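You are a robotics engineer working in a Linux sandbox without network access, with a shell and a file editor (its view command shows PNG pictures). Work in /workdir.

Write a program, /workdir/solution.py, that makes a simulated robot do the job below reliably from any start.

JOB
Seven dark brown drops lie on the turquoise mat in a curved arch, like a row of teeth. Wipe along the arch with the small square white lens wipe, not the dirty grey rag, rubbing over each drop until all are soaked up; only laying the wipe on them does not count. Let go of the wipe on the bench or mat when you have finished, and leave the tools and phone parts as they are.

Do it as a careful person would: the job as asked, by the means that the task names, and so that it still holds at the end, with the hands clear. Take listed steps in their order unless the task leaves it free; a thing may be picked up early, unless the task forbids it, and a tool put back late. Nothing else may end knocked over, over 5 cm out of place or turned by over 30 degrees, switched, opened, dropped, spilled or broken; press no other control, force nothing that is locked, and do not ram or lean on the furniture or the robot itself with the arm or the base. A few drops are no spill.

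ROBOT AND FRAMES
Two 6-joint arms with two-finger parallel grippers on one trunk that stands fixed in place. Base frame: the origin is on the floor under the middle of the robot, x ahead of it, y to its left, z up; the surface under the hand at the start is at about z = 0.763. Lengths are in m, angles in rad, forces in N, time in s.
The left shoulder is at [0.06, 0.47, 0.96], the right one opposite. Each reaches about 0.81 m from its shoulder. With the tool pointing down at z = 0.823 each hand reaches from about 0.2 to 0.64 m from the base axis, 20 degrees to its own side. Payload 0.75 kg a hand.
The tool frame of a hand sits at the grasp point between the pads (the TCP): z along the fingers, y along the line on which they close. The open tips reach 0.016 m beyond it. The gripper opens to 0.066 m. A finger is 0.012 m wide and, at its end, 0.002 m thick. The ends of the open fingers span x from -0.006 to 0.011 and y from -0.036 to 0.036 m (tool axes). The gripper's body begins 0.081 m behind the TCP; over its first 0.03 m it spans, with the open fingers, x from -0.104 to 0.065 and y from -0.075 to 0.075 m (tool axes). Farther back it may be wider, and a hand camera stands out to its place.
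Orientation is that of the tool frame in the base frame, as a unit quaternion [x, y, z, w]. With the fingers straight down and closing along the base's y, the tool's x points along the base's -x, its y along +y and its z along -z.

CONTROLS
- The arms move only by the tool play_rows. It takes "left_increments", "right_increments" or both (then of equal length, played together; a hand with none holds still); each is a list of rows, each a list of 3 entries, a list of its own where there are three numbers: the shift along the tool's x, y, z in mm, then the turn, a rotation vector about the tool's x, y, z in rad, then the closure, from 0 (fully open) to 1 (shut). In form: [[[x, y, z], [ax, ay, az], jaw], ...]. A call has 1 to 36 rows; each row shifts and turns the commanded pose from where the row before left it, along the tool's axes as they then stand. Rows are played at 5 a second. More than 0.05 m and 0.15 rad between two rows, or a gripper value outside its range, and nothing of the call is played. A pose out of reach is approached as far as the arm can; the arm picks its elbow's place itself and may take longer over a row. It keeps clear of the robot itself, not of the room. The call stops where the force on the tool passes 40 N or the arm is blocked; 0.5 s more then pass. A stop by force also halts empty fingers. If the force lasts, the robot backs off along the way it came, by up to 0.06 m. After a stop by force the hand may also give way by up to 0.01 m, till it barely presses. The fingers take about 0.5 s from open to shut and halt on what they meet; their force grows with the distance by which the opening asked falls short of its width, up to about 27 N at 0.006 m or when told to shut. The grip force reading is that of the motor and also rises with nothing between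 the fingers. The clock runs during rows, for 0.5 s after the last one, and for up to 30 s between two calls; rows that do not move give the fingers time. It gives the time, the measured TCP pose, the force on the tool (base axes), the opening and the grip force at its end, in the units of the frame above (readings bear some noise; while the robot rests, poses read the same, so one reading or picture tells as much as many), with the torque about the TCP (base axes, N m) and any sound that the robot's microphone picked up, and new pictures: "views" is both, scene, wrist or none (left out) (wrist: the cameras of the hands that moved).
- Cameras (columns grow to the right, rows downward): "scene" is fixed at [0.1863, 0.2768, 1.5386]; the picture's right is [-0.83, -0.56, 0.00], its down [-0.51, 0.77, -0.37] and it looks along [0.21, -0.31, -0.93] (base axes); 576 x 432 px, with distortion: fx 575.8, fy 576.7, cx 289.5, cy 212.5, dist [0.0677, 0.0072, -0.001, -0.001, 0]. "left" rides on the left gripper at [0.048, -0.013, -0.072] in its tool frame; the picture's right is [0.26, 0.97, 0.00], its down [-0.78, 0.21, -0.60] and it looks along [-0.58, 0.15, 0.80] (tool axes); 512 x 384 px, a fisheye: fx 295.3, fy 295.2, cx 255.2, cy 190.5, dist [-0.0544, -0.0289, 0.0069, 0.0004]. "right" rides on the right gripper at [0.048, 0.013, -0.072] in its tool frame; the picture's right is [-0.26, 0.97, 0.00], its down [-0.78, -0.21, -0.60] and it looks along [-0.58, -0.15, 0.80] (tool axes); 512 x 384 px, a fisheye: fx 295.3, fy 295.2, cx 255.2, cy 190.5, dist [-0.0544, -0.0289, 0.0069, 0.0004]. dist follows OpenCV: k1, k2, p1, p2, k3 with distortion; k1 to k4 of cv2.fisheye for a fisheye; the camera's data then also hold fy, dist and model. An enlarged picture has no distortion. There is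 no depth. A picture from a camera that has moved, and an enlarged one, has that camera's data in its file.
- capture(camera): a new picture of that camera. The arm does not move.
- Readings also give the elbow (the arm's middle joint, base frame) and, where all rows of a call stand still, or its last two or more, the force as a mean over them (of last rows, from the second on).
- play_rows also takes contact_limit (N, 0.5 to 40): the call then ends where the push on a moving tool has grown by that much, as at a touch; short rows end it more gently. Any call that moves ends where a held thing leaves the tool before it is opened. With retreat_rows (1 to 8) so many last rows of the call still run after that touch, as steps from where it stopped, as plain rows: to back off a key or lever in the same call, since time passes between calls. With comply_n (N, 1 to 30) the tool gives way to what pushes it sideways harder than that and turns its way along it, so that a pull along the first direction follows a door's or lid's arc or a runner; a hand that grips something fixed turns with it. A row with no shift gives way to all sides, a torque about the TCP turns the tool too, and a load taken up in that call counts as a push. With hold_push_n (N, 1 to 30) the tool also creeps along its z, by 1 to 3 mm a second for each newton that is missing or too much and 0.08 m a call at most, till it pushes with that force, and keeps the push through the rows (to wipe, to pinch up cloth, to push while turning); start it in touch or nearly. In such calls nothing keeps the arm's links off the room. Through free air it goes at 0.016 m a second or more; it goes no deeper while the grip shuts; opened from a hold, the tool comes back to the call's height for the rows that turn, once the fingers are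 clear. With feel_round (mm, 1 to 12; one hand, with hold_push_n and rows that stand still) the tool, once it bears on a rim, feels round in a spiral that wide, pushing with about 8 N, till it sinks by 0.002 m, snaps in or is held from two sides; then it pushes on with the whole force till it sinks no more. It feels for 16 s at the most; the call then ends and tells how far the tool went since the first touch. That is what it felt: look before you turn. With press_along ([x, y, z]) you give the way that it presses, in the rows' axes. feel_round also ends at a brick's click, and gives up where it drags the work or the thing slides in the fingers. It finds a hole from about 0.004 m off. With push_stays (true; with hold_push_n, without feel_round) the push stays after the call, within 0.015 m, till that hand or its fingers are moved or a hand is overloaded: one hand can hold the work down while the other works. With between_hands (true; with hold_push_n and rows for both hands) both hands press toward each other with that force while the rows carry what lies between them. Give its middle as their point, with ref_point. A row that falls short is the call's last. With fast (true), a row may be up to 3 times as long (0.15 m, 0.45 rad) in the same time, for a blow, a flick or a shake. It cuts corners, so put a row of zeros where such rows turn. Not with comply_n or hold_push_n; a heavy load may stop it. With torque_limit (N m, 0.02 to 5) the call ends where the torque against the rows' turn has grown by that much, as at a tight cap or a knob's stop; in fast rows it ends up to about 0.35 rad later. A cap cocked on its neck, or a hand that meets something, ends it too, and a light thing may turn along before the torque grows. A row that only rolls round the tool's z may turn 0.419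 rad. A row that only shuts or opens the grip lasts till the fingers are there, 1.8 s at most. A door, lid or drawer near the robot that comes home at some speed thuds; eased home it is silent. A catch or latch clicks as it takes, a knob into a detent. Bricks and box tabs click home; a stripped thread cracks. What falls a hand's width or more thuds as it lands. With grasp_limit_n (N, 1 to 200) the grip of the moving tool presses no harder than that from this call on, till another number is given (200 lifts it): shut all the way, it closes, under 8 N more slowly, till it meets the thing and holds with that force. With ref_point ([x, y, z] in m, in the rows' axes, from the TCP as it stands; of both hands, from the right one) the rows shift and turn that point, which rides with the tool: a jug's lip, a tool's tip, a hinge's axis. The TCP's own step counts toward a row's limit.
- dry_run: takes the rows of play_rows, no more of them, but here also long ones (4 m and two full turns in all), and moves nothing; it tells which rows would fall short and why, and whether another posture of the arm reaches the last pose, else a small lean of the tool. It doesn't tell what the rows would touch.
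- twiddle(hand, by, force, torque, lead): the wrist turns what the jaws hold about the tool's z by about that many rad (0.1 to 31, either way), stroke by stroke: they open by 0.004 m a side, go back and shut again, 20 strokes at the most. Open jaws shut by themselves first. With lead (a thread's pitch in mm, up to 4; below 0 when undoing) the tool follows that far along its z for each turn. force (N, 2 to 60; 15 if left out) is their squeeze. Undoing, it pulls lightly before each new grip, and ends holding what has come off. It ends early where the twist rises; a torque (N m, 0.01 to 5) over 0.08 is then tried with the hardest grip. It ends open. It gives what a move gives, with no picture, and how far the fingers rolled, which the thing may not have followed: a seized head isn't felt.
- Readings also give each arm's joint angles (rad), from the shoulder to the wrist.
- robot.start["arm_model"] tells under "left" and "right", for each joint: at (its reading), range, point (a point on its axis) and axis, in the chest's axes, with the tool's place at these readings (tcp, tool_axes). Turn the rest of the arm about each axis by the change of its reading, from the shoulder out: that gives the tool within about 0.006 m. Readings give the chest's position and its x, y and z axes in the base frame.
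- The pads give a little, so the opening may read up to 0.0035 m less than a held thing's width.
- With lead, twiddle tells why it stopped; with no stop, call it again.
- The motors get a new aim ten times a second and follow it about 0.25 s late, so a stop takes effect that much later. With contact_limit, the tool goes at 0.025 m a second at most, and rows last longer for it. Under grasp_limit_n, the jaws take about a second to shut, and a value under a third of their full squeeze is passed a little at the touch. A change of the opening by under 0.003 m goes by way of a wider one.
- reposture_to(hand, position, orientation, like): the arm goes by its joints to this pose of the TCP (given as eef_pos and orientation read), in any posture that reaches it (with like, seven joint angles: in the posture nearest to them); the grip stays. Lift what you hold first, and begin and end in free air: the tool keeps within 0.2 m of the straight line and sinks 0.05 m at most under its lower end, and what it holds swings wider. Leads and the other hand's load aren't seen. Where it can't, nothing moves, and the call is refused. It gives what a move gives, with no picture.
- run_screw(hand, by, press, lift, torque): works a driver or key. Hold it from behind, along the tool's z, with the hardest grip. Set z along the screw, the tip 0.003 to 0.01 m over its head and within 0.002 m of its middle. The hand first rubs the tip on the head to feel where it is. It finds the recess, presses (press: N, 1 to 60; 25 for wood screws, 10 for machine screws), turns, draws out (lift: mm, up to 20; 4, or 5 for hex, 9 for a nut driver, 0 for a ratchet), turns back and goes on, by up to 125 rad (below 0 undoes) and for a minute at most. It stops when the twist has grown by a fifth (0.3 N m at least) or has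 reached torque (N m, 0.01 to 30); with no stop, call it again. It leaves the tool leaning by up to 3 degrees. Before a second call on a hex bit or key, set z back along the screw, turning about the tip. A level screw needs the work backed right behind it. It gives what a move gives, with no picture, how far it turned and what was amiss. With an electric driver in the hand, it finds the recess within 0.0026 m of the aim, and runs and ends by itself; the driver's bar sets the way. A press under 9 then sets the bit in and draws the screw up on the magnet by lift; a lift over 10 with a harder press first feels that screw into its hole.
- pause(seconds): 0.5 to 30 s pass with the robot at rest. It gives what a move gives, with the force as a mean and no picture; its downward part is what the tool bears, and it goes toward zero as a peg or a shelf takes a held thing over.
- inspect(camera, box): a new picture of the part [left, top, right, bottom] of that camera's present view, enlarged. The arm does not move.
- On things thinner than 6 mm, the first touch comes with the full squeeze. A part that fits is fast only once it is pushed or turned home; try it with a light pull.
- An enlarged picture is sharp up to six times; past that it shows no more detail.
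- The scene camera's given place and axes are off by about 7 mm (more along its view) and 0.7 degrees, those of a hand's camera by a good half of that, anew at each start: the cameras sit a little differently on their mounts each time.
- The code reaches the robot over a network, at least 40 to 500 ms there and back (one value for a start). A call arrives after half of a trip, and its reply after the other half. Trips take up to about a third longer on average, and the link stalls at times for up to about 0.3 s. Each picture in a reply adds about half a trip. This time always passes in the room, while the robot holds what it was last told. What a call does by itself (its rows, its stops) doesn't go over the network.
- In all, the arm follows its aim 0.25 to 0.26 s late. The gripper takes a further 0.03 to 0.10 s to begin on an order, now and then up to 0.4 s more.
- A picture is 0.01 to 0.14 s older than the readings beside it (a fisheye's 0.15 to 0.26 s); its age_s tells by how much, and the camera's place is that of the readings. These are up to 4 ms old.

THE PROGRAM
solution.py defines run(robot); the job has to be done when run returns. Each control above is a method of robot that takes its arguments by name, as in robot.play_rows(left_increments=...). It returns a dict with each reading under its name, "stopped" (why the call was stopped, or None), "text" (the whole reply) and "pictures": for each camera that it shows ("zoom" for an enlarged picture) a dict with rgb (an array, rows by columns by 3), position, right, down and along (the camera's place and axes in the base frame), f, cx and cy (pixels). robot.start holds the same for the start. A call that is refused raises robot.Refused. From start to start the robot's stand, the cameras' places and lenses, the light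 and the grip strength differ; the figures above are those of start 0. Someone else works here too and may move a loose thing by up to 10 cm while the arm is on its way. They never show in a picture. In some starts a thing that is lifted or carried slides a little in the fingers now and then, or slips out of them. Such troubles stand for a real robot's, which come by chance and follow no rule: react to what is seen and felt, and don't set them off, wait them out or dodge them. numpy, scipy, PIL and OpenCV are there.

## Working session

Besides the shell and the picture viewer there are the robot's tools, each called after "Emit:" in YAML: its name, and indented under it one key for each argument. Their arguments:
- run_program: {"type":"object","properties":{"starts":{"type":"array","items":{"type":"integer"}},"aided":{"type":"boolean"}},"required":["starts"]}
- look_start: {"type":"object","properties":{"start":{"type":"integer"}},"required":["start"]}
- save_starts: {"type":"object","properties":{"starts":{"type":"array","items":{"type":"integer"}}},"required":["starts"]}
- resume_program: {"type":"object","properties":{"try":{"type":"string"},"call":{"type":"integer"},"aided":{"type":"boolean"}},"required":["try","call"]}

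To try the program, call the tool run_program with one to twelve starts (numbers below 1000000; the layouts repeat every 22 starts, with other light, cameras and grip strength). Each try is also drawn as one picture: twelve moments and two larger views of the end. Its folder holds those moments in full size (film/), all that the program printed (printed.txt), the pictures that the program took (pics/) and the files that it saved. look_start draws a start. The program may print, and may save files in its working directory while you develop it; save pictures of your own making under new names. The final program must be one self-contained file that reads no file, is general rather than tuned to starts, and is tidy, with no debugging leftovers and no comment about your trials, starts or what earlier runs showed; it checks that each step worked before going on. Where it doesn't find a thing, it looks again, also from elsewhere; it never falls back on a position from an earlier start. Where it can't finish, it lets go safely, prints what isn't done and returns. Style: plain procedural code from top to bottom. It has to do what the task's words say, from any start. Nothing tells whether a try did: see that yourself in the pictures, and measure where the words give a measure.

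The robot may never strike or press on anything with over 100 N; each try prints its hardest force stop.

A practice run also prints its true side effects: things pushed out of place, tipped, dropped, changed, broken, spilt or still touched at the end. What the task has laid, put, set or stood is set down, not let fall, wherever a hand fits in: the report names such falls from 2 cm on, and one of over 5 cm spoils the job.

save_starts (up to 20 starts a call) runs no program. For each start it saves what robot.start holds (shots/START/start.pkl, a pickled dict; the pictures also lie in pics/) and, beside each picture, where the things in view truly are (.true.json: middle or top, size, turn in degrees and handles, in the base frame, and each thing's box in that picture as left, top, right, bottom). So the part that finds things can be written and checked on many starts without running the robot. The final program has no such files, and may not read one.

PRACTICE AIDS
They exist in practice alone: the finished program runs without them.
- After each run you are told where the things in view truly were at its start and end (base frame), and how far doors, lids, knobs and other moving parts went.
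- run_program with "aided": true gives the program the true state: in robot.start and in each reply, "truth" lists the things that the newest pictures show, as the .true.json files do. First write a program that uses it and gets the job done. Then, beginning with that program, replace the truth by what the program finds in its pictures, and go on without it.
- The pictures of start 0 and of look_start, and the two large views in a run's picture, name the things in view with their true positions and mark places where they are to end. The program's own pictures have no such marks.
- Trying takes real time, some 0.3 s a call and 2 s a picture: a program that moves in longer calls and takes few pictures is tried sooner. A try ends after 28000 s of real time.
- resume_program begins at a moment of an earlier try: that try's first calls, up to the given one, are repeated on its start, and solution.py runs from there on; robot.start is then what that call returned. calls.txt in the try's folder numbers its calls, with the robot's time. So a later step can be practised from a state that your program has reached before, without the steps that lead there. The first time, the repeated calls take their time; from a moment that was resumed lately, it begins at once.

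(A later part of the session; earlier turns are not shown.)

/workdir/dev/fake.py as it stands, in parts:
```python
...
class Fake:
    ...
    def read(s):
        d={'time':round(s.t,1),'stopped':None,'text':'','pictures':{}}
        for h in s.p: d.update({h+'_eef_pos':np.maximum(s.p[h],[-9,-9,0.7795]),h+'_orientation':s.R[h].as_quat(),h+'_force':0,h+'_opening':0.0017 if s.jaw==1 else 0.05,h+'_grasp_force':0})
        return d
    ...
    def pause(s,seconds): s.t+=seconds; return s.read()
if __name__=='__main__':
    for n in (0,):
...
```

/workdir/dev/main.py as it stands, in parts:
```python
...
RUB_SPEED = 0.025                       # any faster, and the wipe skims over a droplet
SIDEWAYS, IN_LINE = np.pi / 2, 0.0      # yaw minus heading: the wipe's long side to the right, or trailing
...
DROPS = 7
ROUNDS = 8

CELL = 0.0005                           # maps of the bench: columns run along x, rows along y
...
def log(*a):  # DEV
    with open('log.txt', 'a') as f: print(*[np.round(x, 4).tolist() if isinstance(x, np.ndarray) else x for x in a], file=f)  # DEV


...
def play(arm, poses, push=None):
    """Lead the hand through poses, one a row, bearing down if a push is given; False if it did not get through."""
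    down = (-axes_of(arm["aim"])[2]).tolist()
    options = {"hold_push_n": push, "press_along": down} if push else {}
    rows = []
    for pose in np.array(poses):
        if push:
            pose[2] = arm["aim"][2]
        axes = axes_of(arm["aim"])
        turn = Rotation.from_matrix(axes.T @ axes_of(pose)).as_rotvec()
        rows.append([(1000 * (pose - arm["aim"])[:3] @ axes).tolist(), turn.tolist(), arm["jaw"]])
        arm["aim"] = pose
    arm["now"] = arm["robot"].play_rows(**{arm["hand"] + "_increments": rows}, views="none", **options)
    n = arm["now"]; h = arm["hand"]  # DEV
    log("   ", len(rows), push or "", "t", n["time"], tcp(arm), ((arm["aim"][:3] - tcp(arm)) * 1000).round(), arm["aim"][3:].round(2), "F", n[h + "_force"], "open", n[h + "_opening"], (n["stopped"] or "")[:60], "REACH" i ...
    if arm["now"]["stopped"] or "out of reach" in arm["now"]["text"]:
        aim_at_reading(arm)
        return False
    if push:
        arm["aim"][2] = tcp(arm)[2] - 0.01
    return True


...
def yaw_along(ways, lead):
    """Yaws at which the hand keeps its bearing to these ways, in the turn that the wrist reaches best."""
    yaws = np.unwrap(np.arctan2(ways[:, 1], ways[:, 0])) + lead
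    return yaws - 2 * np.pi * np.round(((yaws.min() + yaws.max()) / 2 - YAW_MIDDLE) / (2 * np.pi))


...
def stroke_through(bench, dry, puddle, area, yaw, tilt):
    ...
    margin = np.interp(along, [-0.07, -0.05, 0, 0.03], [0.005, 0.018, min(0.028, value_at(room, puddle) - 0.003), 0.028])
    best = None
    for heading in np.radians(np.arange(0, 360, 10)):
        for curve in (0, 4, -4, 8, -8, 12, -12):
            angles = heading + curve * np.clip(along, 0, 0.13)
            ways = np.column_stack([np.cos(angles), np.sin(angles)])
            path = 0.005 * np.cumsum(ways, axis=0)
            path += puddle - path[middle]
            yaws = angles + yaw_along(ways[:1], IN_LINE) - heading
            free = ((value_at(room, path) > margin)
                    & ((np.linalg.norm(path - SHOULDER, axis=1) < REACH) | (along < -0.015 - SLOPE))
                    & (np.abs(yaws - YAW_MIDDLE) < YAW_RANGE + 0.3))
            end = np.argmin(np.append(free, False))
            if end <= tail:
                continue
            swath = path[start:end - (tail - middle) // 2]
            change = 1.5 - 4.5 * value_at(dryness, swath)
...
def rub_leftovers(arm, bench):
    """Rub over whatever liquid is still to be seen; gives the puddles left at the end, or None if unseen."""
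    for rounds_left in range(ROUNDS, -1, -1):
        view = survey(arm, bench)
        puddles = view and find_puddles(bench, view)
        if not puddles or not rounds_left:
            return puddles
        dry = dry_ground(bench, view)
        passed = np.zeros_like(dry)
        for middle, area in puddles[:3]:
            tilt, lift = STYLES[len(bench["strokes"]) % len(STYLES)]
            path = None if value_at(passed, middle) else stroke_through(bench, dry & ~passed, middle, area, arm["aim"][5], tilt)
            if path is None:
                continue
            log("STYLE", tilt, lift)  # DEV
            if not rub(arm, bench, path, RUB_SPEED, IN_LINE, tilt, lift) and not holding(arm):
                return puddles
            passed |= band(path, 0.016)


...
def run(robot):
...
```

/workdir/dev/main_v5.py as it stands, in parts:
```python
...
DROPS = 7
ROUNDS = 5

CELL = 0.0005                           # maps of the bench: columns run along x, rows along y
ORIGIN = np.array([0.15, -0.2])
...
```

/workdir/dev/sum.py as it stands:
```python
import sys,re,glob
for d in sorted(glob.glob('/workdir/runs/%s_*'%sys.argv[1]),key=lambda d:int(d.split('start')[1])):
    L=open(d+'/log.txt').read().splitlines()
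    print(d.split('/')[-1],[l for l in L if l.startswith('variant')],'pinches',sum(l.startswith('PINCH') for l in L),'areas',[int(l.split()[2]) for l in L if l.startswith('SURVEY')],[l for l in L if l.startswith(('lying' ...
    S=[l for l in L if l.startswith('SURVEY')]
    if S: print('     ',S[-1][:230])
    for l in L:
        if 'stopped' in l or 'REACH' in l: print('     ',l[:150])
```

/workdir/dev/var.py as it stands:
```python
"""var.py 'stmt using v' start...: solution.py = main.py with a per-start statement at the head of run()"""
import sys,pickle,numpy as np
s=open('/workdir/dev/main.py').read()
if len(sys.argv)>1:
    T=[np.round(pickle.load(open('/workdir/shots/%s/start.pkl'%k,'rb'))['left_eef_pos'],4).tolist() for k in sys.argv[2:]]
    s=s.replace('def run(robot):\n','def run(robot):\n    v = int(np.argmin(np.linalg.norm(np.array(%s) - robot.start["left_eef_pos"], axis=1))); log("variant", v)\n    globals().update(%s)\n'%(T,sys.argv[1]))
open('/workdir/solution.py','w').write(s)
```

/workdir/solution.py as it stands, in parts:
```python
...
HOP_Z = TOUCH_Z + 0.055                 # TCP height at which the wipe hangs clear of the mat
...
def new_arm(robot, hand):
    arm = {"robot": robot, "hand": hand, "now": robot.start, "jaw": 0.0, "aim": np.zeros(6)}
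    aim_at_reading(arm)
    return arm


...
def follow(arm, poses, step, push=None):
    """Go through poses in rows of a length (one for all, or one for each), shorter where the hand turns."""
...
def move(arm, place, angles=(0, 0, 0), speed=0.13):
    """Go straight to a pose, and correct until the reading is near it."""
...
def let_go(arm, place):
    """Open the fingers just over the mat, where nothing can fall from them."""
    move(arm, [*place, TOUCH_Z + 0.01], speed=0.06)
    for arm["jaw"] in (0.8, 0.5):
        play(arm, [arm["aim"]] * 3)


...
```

```bash
cd /workdir; python dev/sum.py 041; cat > dev/eff.py <<'E'
"""per-stroke effect: eff.py RUNPREFIX..."""
import sys,glob,re,ast,numpy as np
rows=[]
for pre in sys.argv[1:]:
  for d in sorted(glob.glob('/workdir/runs/%s*'%pre)):
    L=open(d+'/log.txt').read().splitlines(); pend=[]; rnd=0; k=0; inst=False
    for i,l in enumerate(L):
        if l.startswith('SURVEY'):
            S=ast.literal_eval(l[l.index('['):]); rnd+=1
            for p in pend:
                p['after']=sum(a for a,x,y in S if np.hypot(x-p['pos'][0],y-p['pos'][1])<0.008); rows.append(p)
            pend=[]
        if l.startswith('STROKE'):
            m=re.match(r'STROKE (\[.*?\]) (\d+) heading (\d+)',l)
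            pend.append(dict(run=d.split('/')[-1],rnd=rnd,pos=ast.literal_eval(m[1]),area=int(m[2]),head=int(m[3]),stop=''))
        if l.startswith('STYLE'): pend[-1]['style']=tuple(map(float,l.split()[1:]))
        if 'stopped' in l and pend: pend[-1]['stop']='STOP'
        if l.startswith('HANDPIC'):
            k+=1
            if pend:
                j=i-1; pend[-1]['z']=ast.literal_eval(re.search(r'\[.*?\]',L[j])[0])[2]; pend[-1]['k']=k; pend[-1]['open']=re.search(r'open (\S+)',L[j])[1]
for p in rows:
    w=np.array(p['pos'])-[0.06,0.47]; p['out']=np.cos(np.radians(p['head'])-np.arctan2(w[1],w[0]))
if __name__=='__main__':
  for st in sorted({p.get('style') for p in rows}):
    print('STYLE',st)
    for p in sorted([p for p in rows if p.get('style')==st],key=lambda p:p['out']):
        print('  %s r%d k%2d out %5.2f head %3d z %.4f  %3d -> %3d  %s %s'%(p['run'][-7:],p['rnd'],p.get('k',0),p['out'],p['head'],p.get('z',0),p['area'],p['after'],'***' if p['after']<0.4*p['area'] else '*' if p['after']<0.75*p['area'] else '',p['stop']))
E
python dev/eff.py 041
```

```text
041_start40 [] pinches 1 areas [392, 176, 82, 79, 89, 30, 35, 31, 31] ['lying [0.3835, 0.1548] [0.3781, 0.2299]', 'lying [0.3835, 0.1547] [0.3781, 0.2299]', 'lying [0.3834, 0.1548] [0.3781, 0.2299]', 'lying [0.3836, 0.1547] [0.3781, 0.2299]']
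      SURVEY area 31 [(22, 0.454, 0.067), (9, 0.447, 0.138)]
          28  t 255.5 [0.4559, 0.0483, 0.7876] [-24.0, -49.0, -1.0] [-0.21, -0.17, -2.2] F [-3.6, 4.2, -1.7] open 0.0009 stopped in row 18 (left hand): the 
041_start41 [] pinches 1 areas [617, 373, 294, 232, 167, 182, 190, 179, 188] ['lying [0.3969, 0.1971] [0.3711, 0.2218]', 'lying [0.3595, 0.195] [0.3711, 0.2218]']
      SURVEY area 188 [(84, 0.332, 0.242), (43, 0.439, 0.042), (26, 0.346, 0.13), (18, 0.368, 0.033), (10, 0.434, 0.126), (4, 0.444, 0.111), (3, 0.445, 0.061)]
041_start44 [] pinches 3 areas [615, 418, 427, 368, 306, 443, 453, 378, 412] ['lying [0.385, 0.1805] [0.3761, 0.178]']
      SURVEY area 412 [(157, 0.372, -0.036), (63, 0.406, 0.059), (55, 0.429, 0.01), (41, 0.447, 0.059), (38, 0.425, 0.087), (30, 0.446, 0.085), (20, 0.371, -0.006), (9, 0.397, 0.21)]
          2  t 199.7 [0.4735, 0.0351, 0.8299] [4.0, -16.0, 19.0] [-0.04, -0.37, 0.52] F [-4.4, 4.0, -0.6] open 0.002 stopped in row 2 (left hand): the force
          2  t 200.8 [0.4732, 0.0354, 0.831] [4.0, -16.0, 18.0] [-0.04, -0.37, 0.52] F [-2.0, 3.3, 0.2] open 0.002 stopped in row 2 (left hand): the force o
          9  t 202.4 [0.4712, 0.0397, 0.8322] [-85.0, 188.0, 22.0] [-0.7, 0.0, 0.0] F [-12.5, 15.7, 1.3] open 0.002 stopped in row 2 (left hand): the force 
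          17  t 241.8 [0.3587, 0.1278, 0.8391] [27.0, 100.0, 15.0] [-0.7, 0.0, 0.0] F [-8.3, 7.5, -2.1] open 0.002 stopped in row 13 (left hand): the force 
          4  t 260.0 [0.4076, 0.0534, 0.7782] [1.0, 2.0, 8.0] [-0.06, -0.05, 1.9] F [-7.6, 9.1, -0.3] open 0.002 stopped in row 4 (left hand): the force on 
          23  t 275.3 [0.4, 0.1838, 0.8486] [37.0, -115.0, -15.0] [-0.04, -0.04, -2.96] F [10.9, -6.3, -4.2] open 0.002 stopped in row 9 (left hand): the fo
          36  t 332.8 [0.3706, 0.1545, 0.7827] [-2.0, 74.0, 1.0] [0.0, -0.0, 1.57] F [-11.5, 11.9, 2.7] open 0.002 stopped in row 23 (left hand): the force 
          3  t 390.7 [0.3743, 0.0278, 0.8171] [-0.0, 10.0, 17.0] [-0.02, -0.01, 0.53] F [-2.1, 7.1, -2.8] open 0.002 stopped in row 3 (left hand): the force
041_start45 [] pinches 2 areas [440, 187, 168, 114, 85, 54, 42, 74, 51] ['lying [0.3249, 0.2224] [0.3194, 0.2302]']
      SURVEY area 51 [(17, 0.391, 0.109), (16, 0.393, 0.286), (15, 0.38, 0.131), (3, 0.318, 0.222)]
STYLE (0.0, 0.0)
  start44 r6 k18 out -0.98 head 120 z 0.7827   88 ->  88   STOP
  start41 r8 k22 out -0.98 head 120 z 0.7835   21 ->  26   
  start40 r5 k14 out -0.96 head 120 z 0.7794   43 ->   0  *** 
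  start41 r1 k 2 out -0.88 head 100 z 0.7822  277 ->   0  *** 
  start40 r1 k 2 out -0.85 head 100 z 0.7812  189 ->   0  *** 
  start44 r1 k 2 out -0.73 head  90 z 0.7793  259 -> 132  * 
  start40 r2 k 6 out -0.68 head  90 z 0.7807   29 ->   0  *** 
  start40 r6 k18 out -0.65 head  90 z 0.7793    9 ->  13   
  start45 r1 k 2 out -0.58 head  70 z 0.7838  202 ->   0  *** 
  start44 r5 k14 out -0.50 head 190 z 0.7835   85 ->  88   STOP
  start41 r5 k14 out -0.20 head 210 z 0.7799   29 ->  48   
  start44 r3 k10 out -0.19 head 210 z 0.7776   93 ->   0  *** STOP
  start41 r4 k10 out -0.15 head  50 z 0.7851   99 ->  29  *** 
  start45 r5 k14 out  0.13 head 230 z 0.7810   29 ->   0  *** 
  start44 r7 k22 out  0.36 head 240 z 0.7785   42 ->  54   
  start45 r3 k10 out  0.59 head  10 z 0.7812   18 ->   0  *** 
  start44 r2 k 6 out  0.59 head 260 z 0.7790  132 -> 131   
  start41 r6 k18 out  0.77 head 270 z 0.7797   14 ->  19   
  start40 r8 k22 out  0.87 head 290 z 0.7819   10 ->   9   
  start40 r3 k10 out  0.96 head 300 z 0.7801   16 ->  62   
  start45 r2 k 6 out  0.98 head 300 z 0.7809   44 ->  71   
  start45 r7 k18 out  0.99 head 320 z 0.7810   20 ->  27   
  start41 r2 k 6 out  0.99 head 310 z 0.7814   67 ->  16  *** 
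STYLE (0.0, 0.012)
  start44 r4 k12 out -0.99 head 120 z 0.7782   85 ->  85   STOP
  start41 r6 k16 out -0.94 head 120 z 0.7964   82 ->  85   
  start40 r7 k20 out -0.87 head 110 z 0.7921   13 ->  10   
  start41 r3 k 8 out -0.79 head 180 z 0.7901   55 ->   0  *** 
  start41 r2 k 4 out -0.69 head  90 z 0.7907  115 ->  41  *** 
  start45 r6 k16 out -0.45 head  70 z 0.7937   33 ->   0  *** 
  start45 r1 k 4 out -0.42 head  60 z 0.7946   35 ->   4  *** 
  start45 r4 k12 out -0.13 head  50 z 0.7916   26 ->  29   
  start45 r3 k 8 out  0.00 head 220 z 0.7881   71 ->  48  * 
  start40 r5 k16 out  0.12 head  40 z 0.7923   14 ->   0  *** 
  start40 r1 k 4 out  0.14 head 240 z 0.7870   38 ->   0  *** 
  start41 r7 k20 out  0.15 head 230 z 0.7841   28 ->   0  *** 
  start44 r8 k24 out  0.17 head  30 z 0.7887   84 ->  63   STOP
  start44 r1 k 4 out  0.20 head 230 z 0.7827  124 ->  61  * 
  start44 r7 k20 out  0.30 head 230 z 0.7848  202 -> 143  * 
  start41 r4 k12 out  0.34 head 250 z 0.7913   32 ->   0  *** 
  start45 r7 k20 out  0.60 head  10 z 0.7949    7 ->   0  *** 
  start40 r3 k 8 out  0.74 head 260 z 0.7867   25 ->   0  *** 
  start40 r4 k12 out  0.88 head 290 z 0.7876    9 ->   0  *** STOP
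  start44 r3 k 8 out  0.97 head 300 z 0.7861  131 -> 101   
  start44 r5 k16 out  1.00 head 310 z 0.7958   53 ->  51   
STYLE (0.25, 0.003)
  start45 r2 k 7 out -0.98 head 120 z 0.7844   26 ->  20   
  start40 r1 k 3 out -0.88 head 100 z 0.7838   39 ->   0  *** 
  start45 r1 k 3 out -0.80 head  90 z 0.7825  157 ->   0  *** 
  start41 r4 k11 out -0.77 head 100 z 0.7855   37 ->  70   
  start44 r4 k11 out -0.72 head  90 z 0.7819  101 ->  53  * 
  start45 r5 k15 out -0.60 head  80 z 0.7833   17 ->  33   
  start45 r4 k11 out -0.50 head  70 z 0.7838   48 ->   0  *** 
  start44 r6 k19 out -0.45 head  70 z 0.7801   51 ->  42   
  start44 r1 k 3 out -0.41 head  60 z 0.7813  186 ->   0  *** 
  start41 r1 k 3 out -0.33 head  60 z 0.7819  205 ->  25  *** 
  start45 r7 k19 out -0.08 head 220 z 0.7851   13 ->   0  *** 
  start41 r3 k 7 out -0.02 head 220 z 0.7795   66 ->  99   
  start41 r7 k19 out  0.03 head  40 z 0.7870   32 ->  46   
  start44 r2 k 7 out  0.15 head  30 z 0.7826   61 ->  61   STOP
  start41 r5 k15 out  0.15 head 230 z 0.7873   27 ->  12  * 
  start44 r8 k23 out  0.20 head  20 z 0.7817  143 -> 157   
  start44 r5 k15 out  0.25 head 230 z 0.7875   59 ->   0  *** 
  start40 r2 k 7 out  0.27 head  30 z 0.7822   20 ->  16   
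  start40 r4 k11 out  0.27 head  30 z 0.7837   62 ->  43  * 
  start40 r5 k15 out  0.72 head 270 z 0.7808   22 ->  21   
  start40 r7 k19 out  0.72 head 270 z 0.7810   22 ->  22   
STYLE (0.25, 0.014)
  start45 r6 k17 out -0.96 head 120 z 0.7986    7 ->   7   
  start40 r3 k 9 out -0.78 head 100 z 0.7900   23 ->   9  *** 
  start44 r2 k 5 out -0.39 head  60 z 0.7915  183 -> 115  * 
  start41 r5 k13 out -0.34 head  70 z 0.7979   70 ->  82   
  start44 r3 k 9 out -0.29 head 200 z 0.7874  115 ->   0  *** 
  start40 r8 k21 out -0.27 head  60 z 0.7969   22 ->  22   
  start41 r8 k21 out -0.20 head 210 z 0.7864   46 ->  43   
  start41 r2 k 5 out -0.15 head 220 z 0.7918   77 ->   0  *** 
  start44 r4 k13 out  0.15 head  30 z 0.7950   60 ->  43  * 
  start44 r8 k25 out  0.15 head  30 z 0.7948   54 ->  55   
  start44 r6 k17 out  0.21 head  20 z 0.7945  202 -> 202   
  start40 r6 k17 out  0.25 head  30 z 0.7967   21 ->  22   
  start45 r2 k 5 out  0.25 head 240 z 0.7914   46 ->  18  *** 
  start44 r7 k21 out  0.34 head 240 z 0.7854   88 ->  84   
  start40 r4 k13 out  0.55 head 260 z 0.7965    8 ->  14   
  start40 r2 k 5 out  0.66 head 270 z 0.7902  108 ->   0  *** 
  start41 r3 k 9 out  0.90 head 290 z 0.7923   41 ->   0  *** 
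  start41 r6 k17 out  0.93 head 290 z 0.7943   48 ->  32  * 
  start45 r4 k13 out  0.97 head 300 z 0.7915   16 ->  17   
  start45 r3 k 9 out  0.99 head 320 z 0.7906   20 ->  26   
  start45 r8 k21 out  1.00 head 310 z 0.7973   28 ->  15  * 
```

```bash
cd /workdir; grep -v '^GLIDE' runs/041_start44/log.txt | cut -c1-150 | grep -B3 'stopped' | cut -c1-135; grep -i -m12 'stop' runs/041_start44/calls.txt | cut -c1-260
```

```text
    13  t 196.7 [0.4719, 0.0363, 0.7826] [0.0, -5.0, -4.0] [-0.04, -0.37, 0.52] F [-3.9, 2.5, 3.1] open 0.002   
HANDPIC
    4  t 198.1 [0.4672, 0.0432, 0.8093] [5.0, -12.0, 25.0] [-0.04, -0.37, 0.52] F [-2.7, 2.4, -8.6] open 0.002   
    2  t 199.7 [0.4735, 0.0351, 0.8299] [4.0, -16.0, 19.0] [-0.04, -0.37, 0.52] F [-4.4, 4.0, -0.6] open 0.002 stopped in row 2 (left h
    2  t 200.8 [0.4732, 0.0354, 0.831] [4.0, -16.0, 18.0] [-0.04, -0.37, 0.52] F [-2.0, 3.3, 0.2] open 0.002 stopped in row 2 (left han
    1  t 201.5 [0.4733, 0.0356, 0.831] [-0.0, -0.0, 3.0] [-0.01, -0.35, 0.53] F [-3.0, 3.8, -0.5] open 0.002   
    9  t 202.4 [0.4712, 0.0397, 0.8322] [-85.0, 188.0, 22.0] [-0.7, 0.0, 0.0] F [-12.5, 15.7, 1.3] open 0.002 stopped in row 2 (left ha
--
HANDPIC
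    5  t 237.7 [0.3233, -0.0165, 0.8078] [-0.0, -6.0, 26.0] [-0.1, -0.05, -2.17] F [-2.2, 4.2, -9.1] open 0.002   
    2  t 238.7 [0.3232, -0.0232, 0.8234] [0.0, -4.0, 26.0] [-0.1, -0.05, -2.17] F [-0.9, 3.3, -8.1] open 0.002   
    17  t 241.8 [0.3587, 0.1278, 0.8391] [27.0, 100.0, 15.0] [-0.7, 0.0, 0.0] F [-8.3, 7.5, -2.1] open 0.002 stopped in row 13 (left ha
--
STROKE [0.4035, 0.0592] 85 heading 120 to [0.3712, 0.2186] cost 53.4
STYLE 0.0 0.012
    6  t 258.2 [0.4242, 0.03, 0.8393] [-1.0, -1.0, -5.0] [-0.06, -0.05, 1.9] F [-15.1, 19.9, 1.4] open 0.002   
    4  t 260.0 [0.4076, 0.0534, 0.7782] [1.0, 2.0, 8.0] [-0.06, -0.05, 1.9] F [-7.6, 9.1, -0.3] open 0.002 stopped in row 4 (left hand)
--
SURVEY area 306 [(85, 0.404, 0.059), (59, 0.392, 0.01), (53, 0.448, 0.059), (43, 0.429, 0.009), (29, 0.446, 0.085), (18, 0.371, -0.006)
STROKE [0.4036, 0.059] 85 heading 190 to [0.342, -0.0584] cost 83.0
STYLE 0.0 0.0
    23  t 275.3 [0.4, 0.1838, 0.8486] [37.0, -115.0, -15.0] [-0.04, -0.04, -2.96] F [10.9, -6.3, -4.2] open 0.002 stopped in row 9 (lef
--
    9  t 325.3 [0.4243, 0.0317, 0.8422] [-1.0, -2.0, -8.0] [-0.06, -0.05, 1.9] F [-16.9, 19.1, -0.9] open 0.002   
    5  t 326.9 [0.4094, 0.0569, 0.7778] [-1.0, -1.0, -4.0] [-0.06, -0.05, 1.9] F [13.1, -16.4, 1.9] open 0.002   
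    2  t 327.8 [0.4065, 0.0601, 0.7778] [-0.0, -3.0, 6.0] [-0.06, -0.05, 1.9] F [8.6, -10.9, -5.8] open 0.002   
    36  t 332.8 [0.3706, 0.1545, 0.7827] [-2.0, 74.0, 1.0] [0.0, -0.0, 1.57] F [-11.5, 11.9, 2.7] open 0.002 stopped in row 23 (left ha
--
    2  t 389.1 [0.3849, -0.0259, 0.8222] [1.0, -4.0, 27.0] [-0.09, -0.35, 0.35] F [-2.4, 2.5, -9.2] open 0.002   
STROKE [0.4052, 0.0581] 84 heading 30 to [0.4131, 0.2069] cost 98.0
STYLE 0.0 0.012
    3  t 390.7 [0.3743, 0.0278, 0.8171] [-0.0, 10.0, 17.0] [-0.02, -0.01, 0.53] F [-2.1, 7.1, -2.8] open 0.002 stopped in row 3 (left h
```

```bash
cd /workdir; cat > dev/hp.py <<'E'
"""hand pictures after each stroke: hp.py RUN"""
import sys,glob,numpy as np
from PIL import Image,ImageDraw
d='/workdir/runs/'+sys.argv[1]; sys.argv[1:]=[sys.argv[1]]
sys.path.insert(0,'/workdir/dev'); import eff
L=open(d+'/log.txt').read().splitlines()
fs=sorted(glob.glob(d+'/pics/*left.png'),key=lambda f:int(f.split('/')[-1].split('_')[0]))[1:]
ev=[l for l in L if l.startswith(('HANDPIC','seen','wipe ','lying'))]
fs=[f for f,e in zip(fs,ev) if e.startswith('HANDPIC')]
T=[]
for k,f in enumerate(fs,1):
    I=Image.open(f).convert('RGB').crop((155,130,355,330)); p=[p for p in eff.rows if p.get('k')==k]
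    if p: p=p[0]; ImageDraw.Draw(I).text((2,2),'%d %s z%.3f\n%d>%d h%d'%(k,p['style'],p['z'],p['area'],p['after'],p['head']),fill=(255,255,0))
    T.append(I)
n=7; O=Image.new('RGB',(200*n,200*((len(T)+n-1)//n)))
for k,t in enumerate(T): O.paste(t,(200*(k%n),200*(k//n)))
O.save('/tmp/h.png')
E
python dev/hp.py 041_start41
```

```text
(no output)
```

View /tmp/h.png

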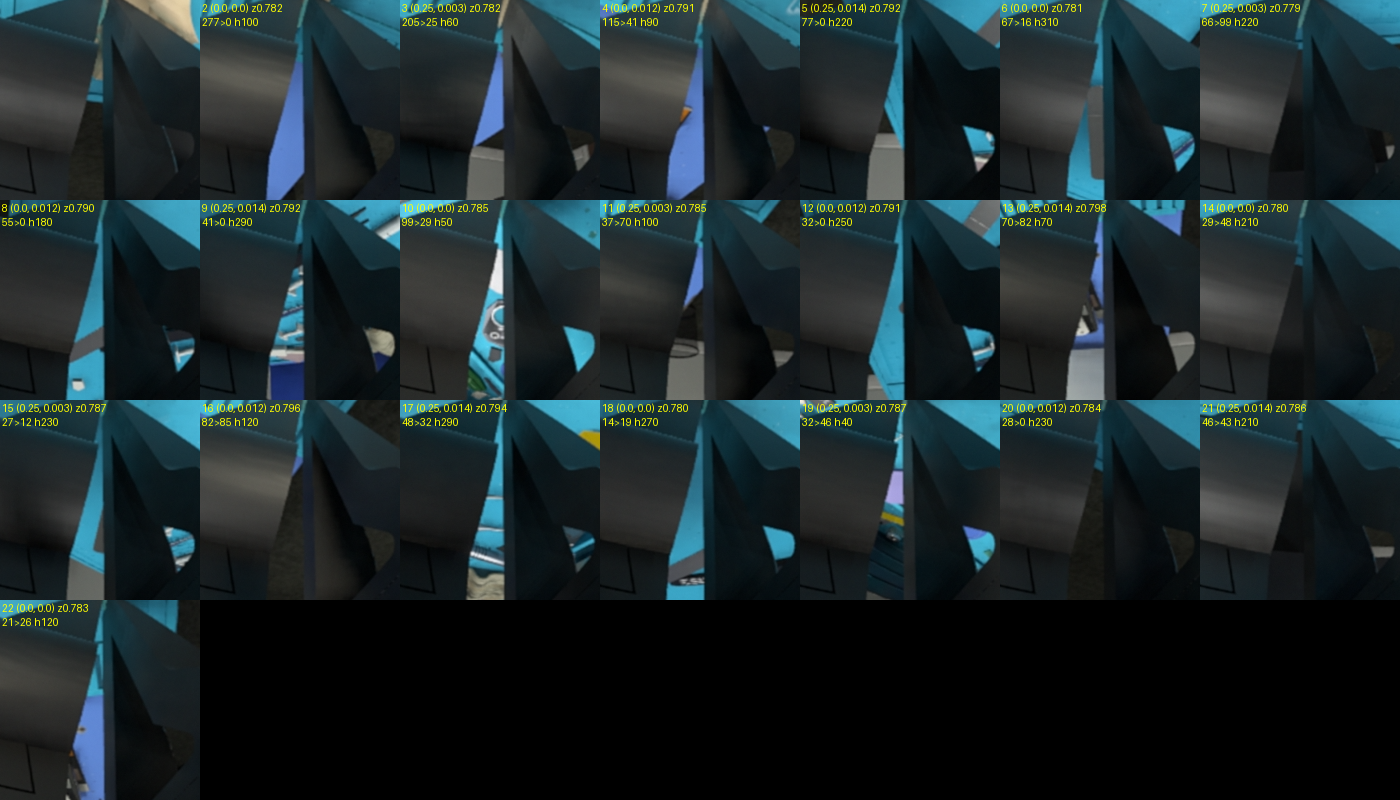

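```bash
cd /workdir; sed -i 's/crop((155,130,355,330))/crop((175,10,335,170)).resize((200,200),Image.LANCZOS)/' dev/hp.py; python dev/hp.py 041_start41; cp /tmp/h.png /tmp/h1.png; python dev/hp.py 041_start40; sed -n 1,3p runs/041_start44/calls.txt | cut -c1-200; sed -n 100,108p runs/041_start44/calls.txt | cut -c1-200
```

```text
1 2.6 s play_rows
2 4.0 s play_rows
3 4.0 s capture
100 202.4 s play_rows
101 204.6 s play_rows
102 204.6 s inspect
103 207.7 s play_rows
104 209.1 s play_rows
105 210.7 s play_rows
106 210.7 s capture
107 212.1 s play_rows
108 213.1 s play_rows
```

View /tmp/h1.png

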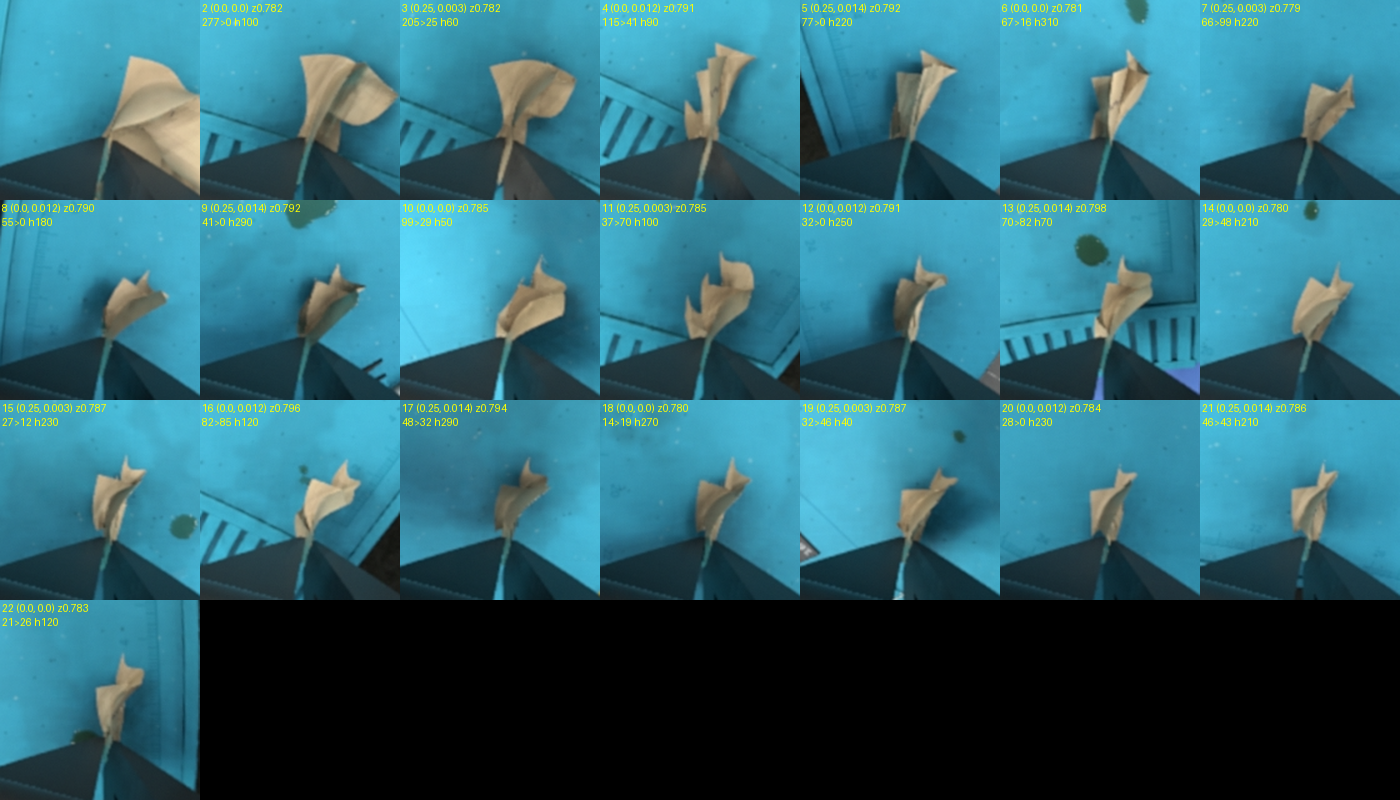

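```bash
cd /workdir; python - <<'E'
import subprocess
from PIL import Image
O=Image.new('RGB',(1400,1200))
for i,s in enumerate((40,44,45)):
    subprocess.run(['python','dev/hp.py','041_start%d'%s]); O.paste(Image.open('/tmp/h.png').crop((0,0,1400,400)),(0,400*i))
O.save('/tmp/h1.png')
E
```

```text
(no output)
```

View /tmp/h1.png

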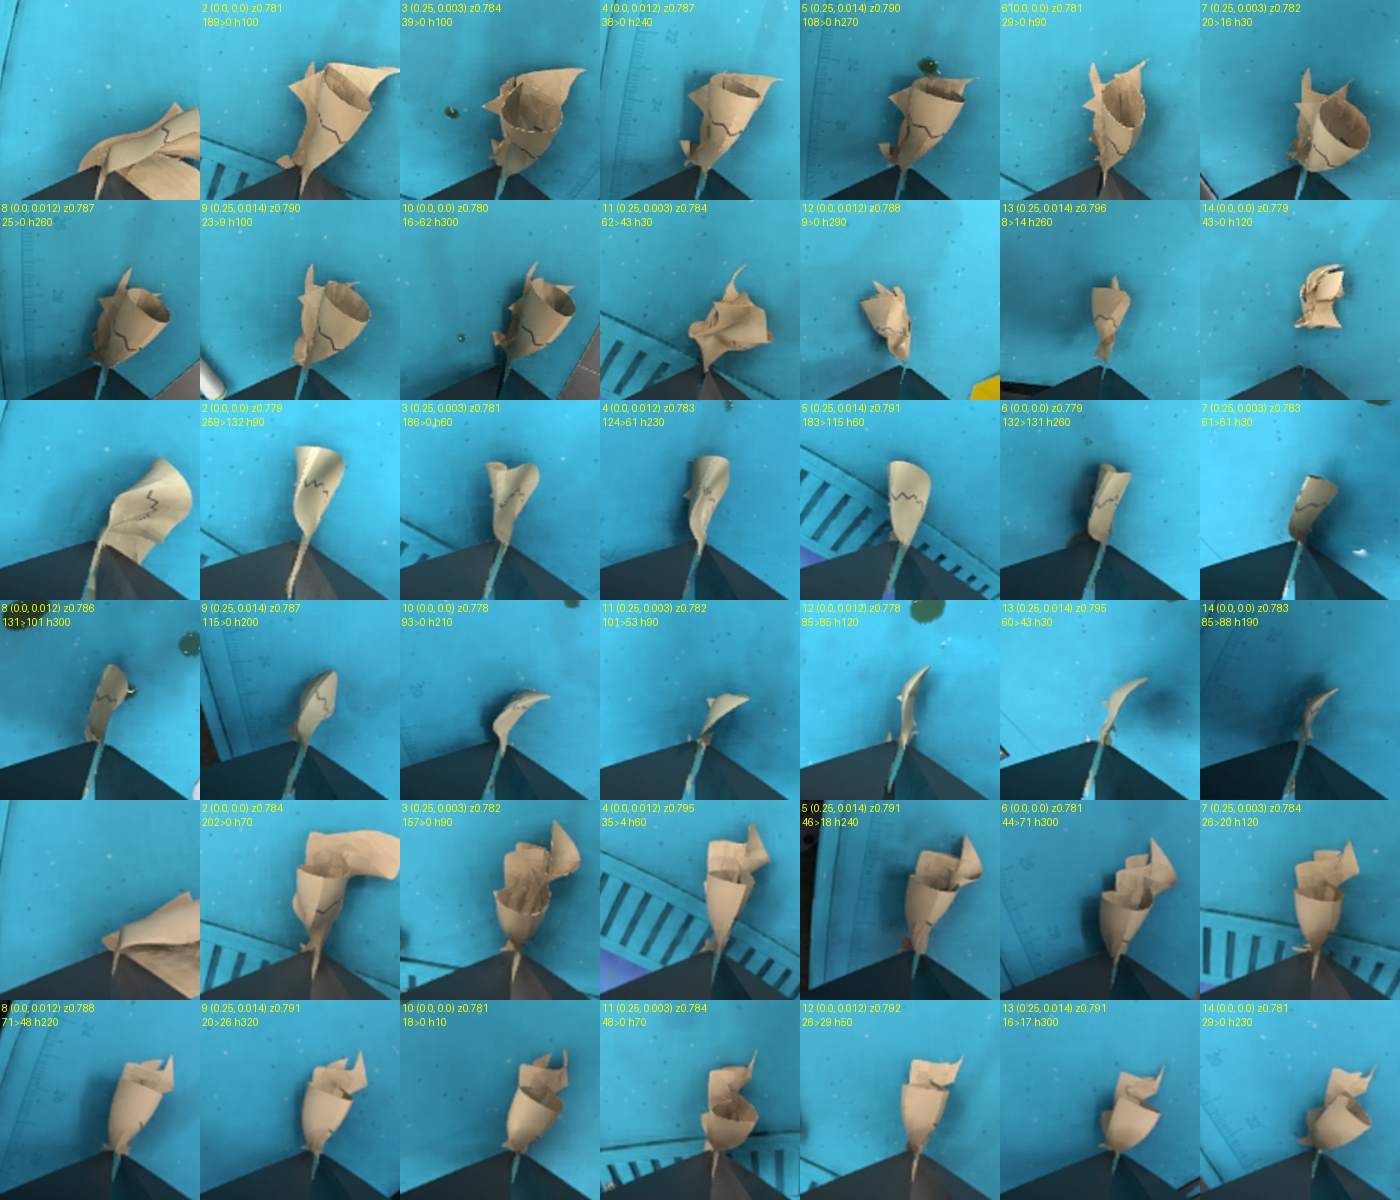

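```bash
cd /workdir; ls -lt dev | head -40; ls runs | tr '\n' ' '; for f in runs/0{30,31,32,33,34,35,36,37}*/solution.py; do echo "== $f"; grep -n 'glide(arm\|rub(arm' $f | grep -v 'def ' | cut -c1-170; done 2>/dev/null | awk '!s[$0]++' | head -70
```

```text
total 428
-rw-r--r-- 1 agent agent   934 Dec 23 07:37 hp.py
-rw-r--r-- 1 agent agent  1680 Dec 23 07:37 eff.py
-rw-r--r-- 1 agent agent 27673 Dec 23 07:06 main.py
-rw-r--r-- 1 agent agent 27882 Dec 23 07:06 main_v7.py
-rw-r--r-- 1 agent agent 25784 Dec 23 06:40 main_v6.py
-rw-r--r-- 1 agent agent   571 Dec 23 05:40 var.py
-rw-r--r-- 1 agent agent 23165 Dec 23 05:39 main_v5.py
-rw-r--r-- 1 agent agent   570 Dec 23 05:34 sum.py
-rw-r--r-- 1 agent agent   599 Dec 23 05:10 x17.py
-rw-r--r-- 1 agent agent 24206 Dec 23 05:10 main_v4.py
-rw-r--r-- 1 agent agent  4586 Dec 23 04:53 x16.py
-rw-r--r-- 1 agent agent  3833 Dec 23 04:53 k1.py
-rw-r--r-- 1 agent agent   470 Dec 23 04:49 wr.py
-rw-r--r-- 1 agent agent  3927 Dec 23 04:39 x15.py
-rw-r--r-- 1 agent agent   555 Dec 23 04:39 whole.py
-rw-r--r-- 1 agent agent  2736 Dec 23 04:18 x14.py
-rw-r--r-- 1 agent agent  2288 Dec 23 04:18 sweep.py
-rw-r--r-- 1 agent agent   159 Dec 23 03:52 x13.py
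-rw-r--r-- 1 agent agent 22259 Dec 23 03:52 main_v3.py
-rw-r--r-- 1 agent agent  2947 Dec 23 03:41 x12.py
-rw-r--r-- 1 agent agent  2616 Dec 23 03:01 x11.py
-rw-r--r-- 1 agent agent  2556 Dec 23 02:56 x10.py
-rw-r--r-- 1 agent agent  1155 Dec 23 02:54 close.py
-rw-r--r-- 1 agent agent  2103 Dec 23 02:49 x9.py
-rw-r--r-- 1 agent agent  2004 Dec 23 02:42 x8.py
-rw-r--r-- 1 agent agent  1785 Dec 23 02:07 x7.py
-rw-r--r-- 1 agent agent  1398 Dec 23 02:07 fly.py
-rw-r--r-- 1 agent agent  3209 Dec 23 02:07 ov.py
-rw-r--r-- 1 agent agent   936 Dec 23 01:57 x6.py
-rw-r--r-- 1 agent agent  1544 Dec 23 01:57 build.py
-rw-r--r-- 1 agent agent  2046 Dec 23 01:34 fake.py
-rw-r--r-- 1 agent agent 19597 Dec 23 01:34 main_v2.py
-rw-r--r-- 1 agent agent  2808 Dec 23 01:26 x5.py
-rw-r--r-- 1 agent agent   664 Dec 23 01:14 x4.py
-rw-r--r-- 1 agent agent  2027 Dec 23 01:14 vol.py
-rw-r--r-- 1 agent agent   676 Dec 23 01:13 tint.py
-rw-r--r-- 1 agent agent   693 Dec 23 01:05 x3.py
-rw-r--r-- 1 agent agent  1729 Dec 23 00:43 x2.py
-rw-r--r-- 1 agent agent   950 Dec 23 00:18 x1.py
003_start0 004_start0 005_start0 005_start1 005_start2 006_start1 006_start10 006_start11 006_start2 006_start5 006_start7 007_start2 008_start2 009_start0 009_start1 009_start2 009_start7 010_start2 011_start2 012_start0 012_start1 012_start2 013_start2 014_start2 015_start1 015_start2 015_start7 016_start1 017_start2 018_start2 019_start0 019_start10 019_start18 019_start31 019_start5 019_start7 020_start31 020_start5 020_start7 021_start7 022_start5 023_start7 024_start7 025_start7 026_start0 027_start7 028_start0 029_start0 030_start0 031_start7 032_start7 033_start7 034_start7 035_start7 036_start1 036_start10 036_start13 036_start4 037_start1 037_start10 037_start13 037_start4 038_start1 038_start10 038_start13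 038_start4 039_start10 039_start13 039_start2 039_start3 040_start10 040_start13 040_start2 040_start3 041_start40 041_start41 041_start44 041_start45 == runs/030_start0/solution.py
363:        done = glide(arm, path, speeds)
382:        if not rub(arm, bench, path, speeds):
445:            if not rub(arm, bench, path, [RUB_SPEED] * len(path)):
456:        glide(arm, path, [RUB_SPEED] * 2)
== runs/031_start7/solution.py
== runs/032_start7/solution.py
== runs/033_start7/solution.py
== runs/034_start7/solution.py
368:        done = glide(arm, path, speeds, lead)
394:    if not rub(arm, bench, path, SOAK_SPEED, SIDEWAYS):
399:    if not rub(arm, bench, path, np.where(np.arange(len(path)) < 6, SOAK_SPEED, RUB_SPEED), SIDEWAYS):
402:    return rub(arm, bench, round_the_arch(bench, 3, 6, 0.006, 0.04), RUB_SPEED, SIDEWAYS)
485:                rub(arm, bench, path, RUB_SPEED, IN_LINE)
493:        glide(arm, path, [RUB_SPEED] * 2)
== runs/035_start7/solution.py
== runs/036_start1/solution.py
== runs/036_start10/solution.py
== runs/036_start13/solution.py
== runs/036_start4/solution.py
== runs/037_start1/solution.py
== runs/037_start10/solution.py
== runs/037_start13/solution.py
== runs/037_start4/solution.py
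```

```bash
cd /workdir; grep -n ' 19[5-9]\.\| 20[0-2]\.' runs/041_start44/calls.txt; python - <<'E'
s=open('dev/main.py').read()
def rep(a,b):
    global s
    assert s.count(a)==1,(a,s.count(a)); s=s.replace(a,b)
rep('yaw_along(ways[:1], IN_LINE)','yaw_along(ways[:1], LEAD)')
rep('path, RUB_SPEED, IN_LINE, tilt, lift)','path, RUB_SPEED, LEAD, tilt, lift)')
rep('ROUNDS = 8\n','ROUNDS = 5\nLEAD = SIDEWAYS\n')
rep('(n["stopped"] or "")[:60]','(n["stopped"] or "")[:200]')
open('dev/main.py','w').write(s)
E
python dev/var.py 'STYLES=[[(0,0.008)],[(0,0)],[(0,0)],[(0,0.008)]][v]' 40 41 44 45 2>&1 | tail -1; ls shots | tr '\n' ' '
```

```text
94:94 196.7 s play_rows
95:95 196.7 s capture
96:96 198.1 s play_rows
97:97 199.7 s play_rows
98:98 200.8 s play_rows
99:99 201.5 s play_rows
100:100 202.4 s play_rows
FileNotFoundError: [Errno 2] No such file or directory: '/workdir/shots/40/start.pkl'
0 1 10 11 12 13 14 15 16 17 18 19 2 20 21 22 23 24 25 26 27 28 29 3 30 31 32 33 34 35 36 37 38 39 4 5 6 7 8 9 
```

Emit:
save_starts:
  starts: [40,41,44,45]

```text
shots/40: start.pkl, pics/000_scene.true.json, pics/000_right.true.json, pics/000_left.true.json
shots/41: start.pkl, pics/000_scene.true.json, pics/000_right.true.json, pics/000_left.true.json
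shots/44: start.pkl, pics/000_scene.true.json, pics/000_right.true.json, pics/000_left.true.json
shots/45: start.pkl, pics/000_scene.true.json, pics/000_right.true.json, pics/000_left.true.json
```

```bash
cd /workdir; python dev/var.py 'STYLES=[[(0,0.008)],[(0,0)],[(0,0)],[(0,0.008)]][v]' 40 41 44 45; python - <<'E'
s=open('/workdir/solution.py').read()
s=s.replace('def run(robot):\n','''def diagnose(robot):
    arm = new_arm(robot, "left"); arm["jaw"] = 1.0
    def tour():
        for place, angles in (([0.473, 0.035, 0.85], (-0.04, -0.37, 0.52)), ([0.386, 0.228, 0.854], (-0.7, 0, 0)), ([0.437, 0.069, 0.834], (0, 0, -2.96)),
                              ([0.323, -0.023, 0.85], (-0.1, -0.05, -2.17)), ([0.386, 0.228, 0.854], (-0.7, 0, 0)), ([0.424, 0.03, 0.834], (-0.06, -0.05, 1.9))):
            for _ in range(3):
                ok = follow(arm, np.array([*place, *angles]), 0.026)
                if ok: break
                log("TEXT", arm["now"]["text"]); robot.capture(camera="left")
        log("PAUSE", robot.pause(seconds=3)["text"])
    tour(); tour()
    move(arm, [0.38, 0.17, HOP_Z]); let_go(arm, [0.38, 0.17]); arm["jaw"] = 0.0; move(arm, [0.39, 0.17, HOP_Z]); robot.capture(camera="left")
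    log("EMPTY"); arm["jaw"] = 1.0
    tour(); tour()


def run(robot):
    if robot.start["time"] > 50:
        return diagnose(robot)
''')
open('/workdir/solution.py','w').write(s)
E
```

```text
(no output)
```

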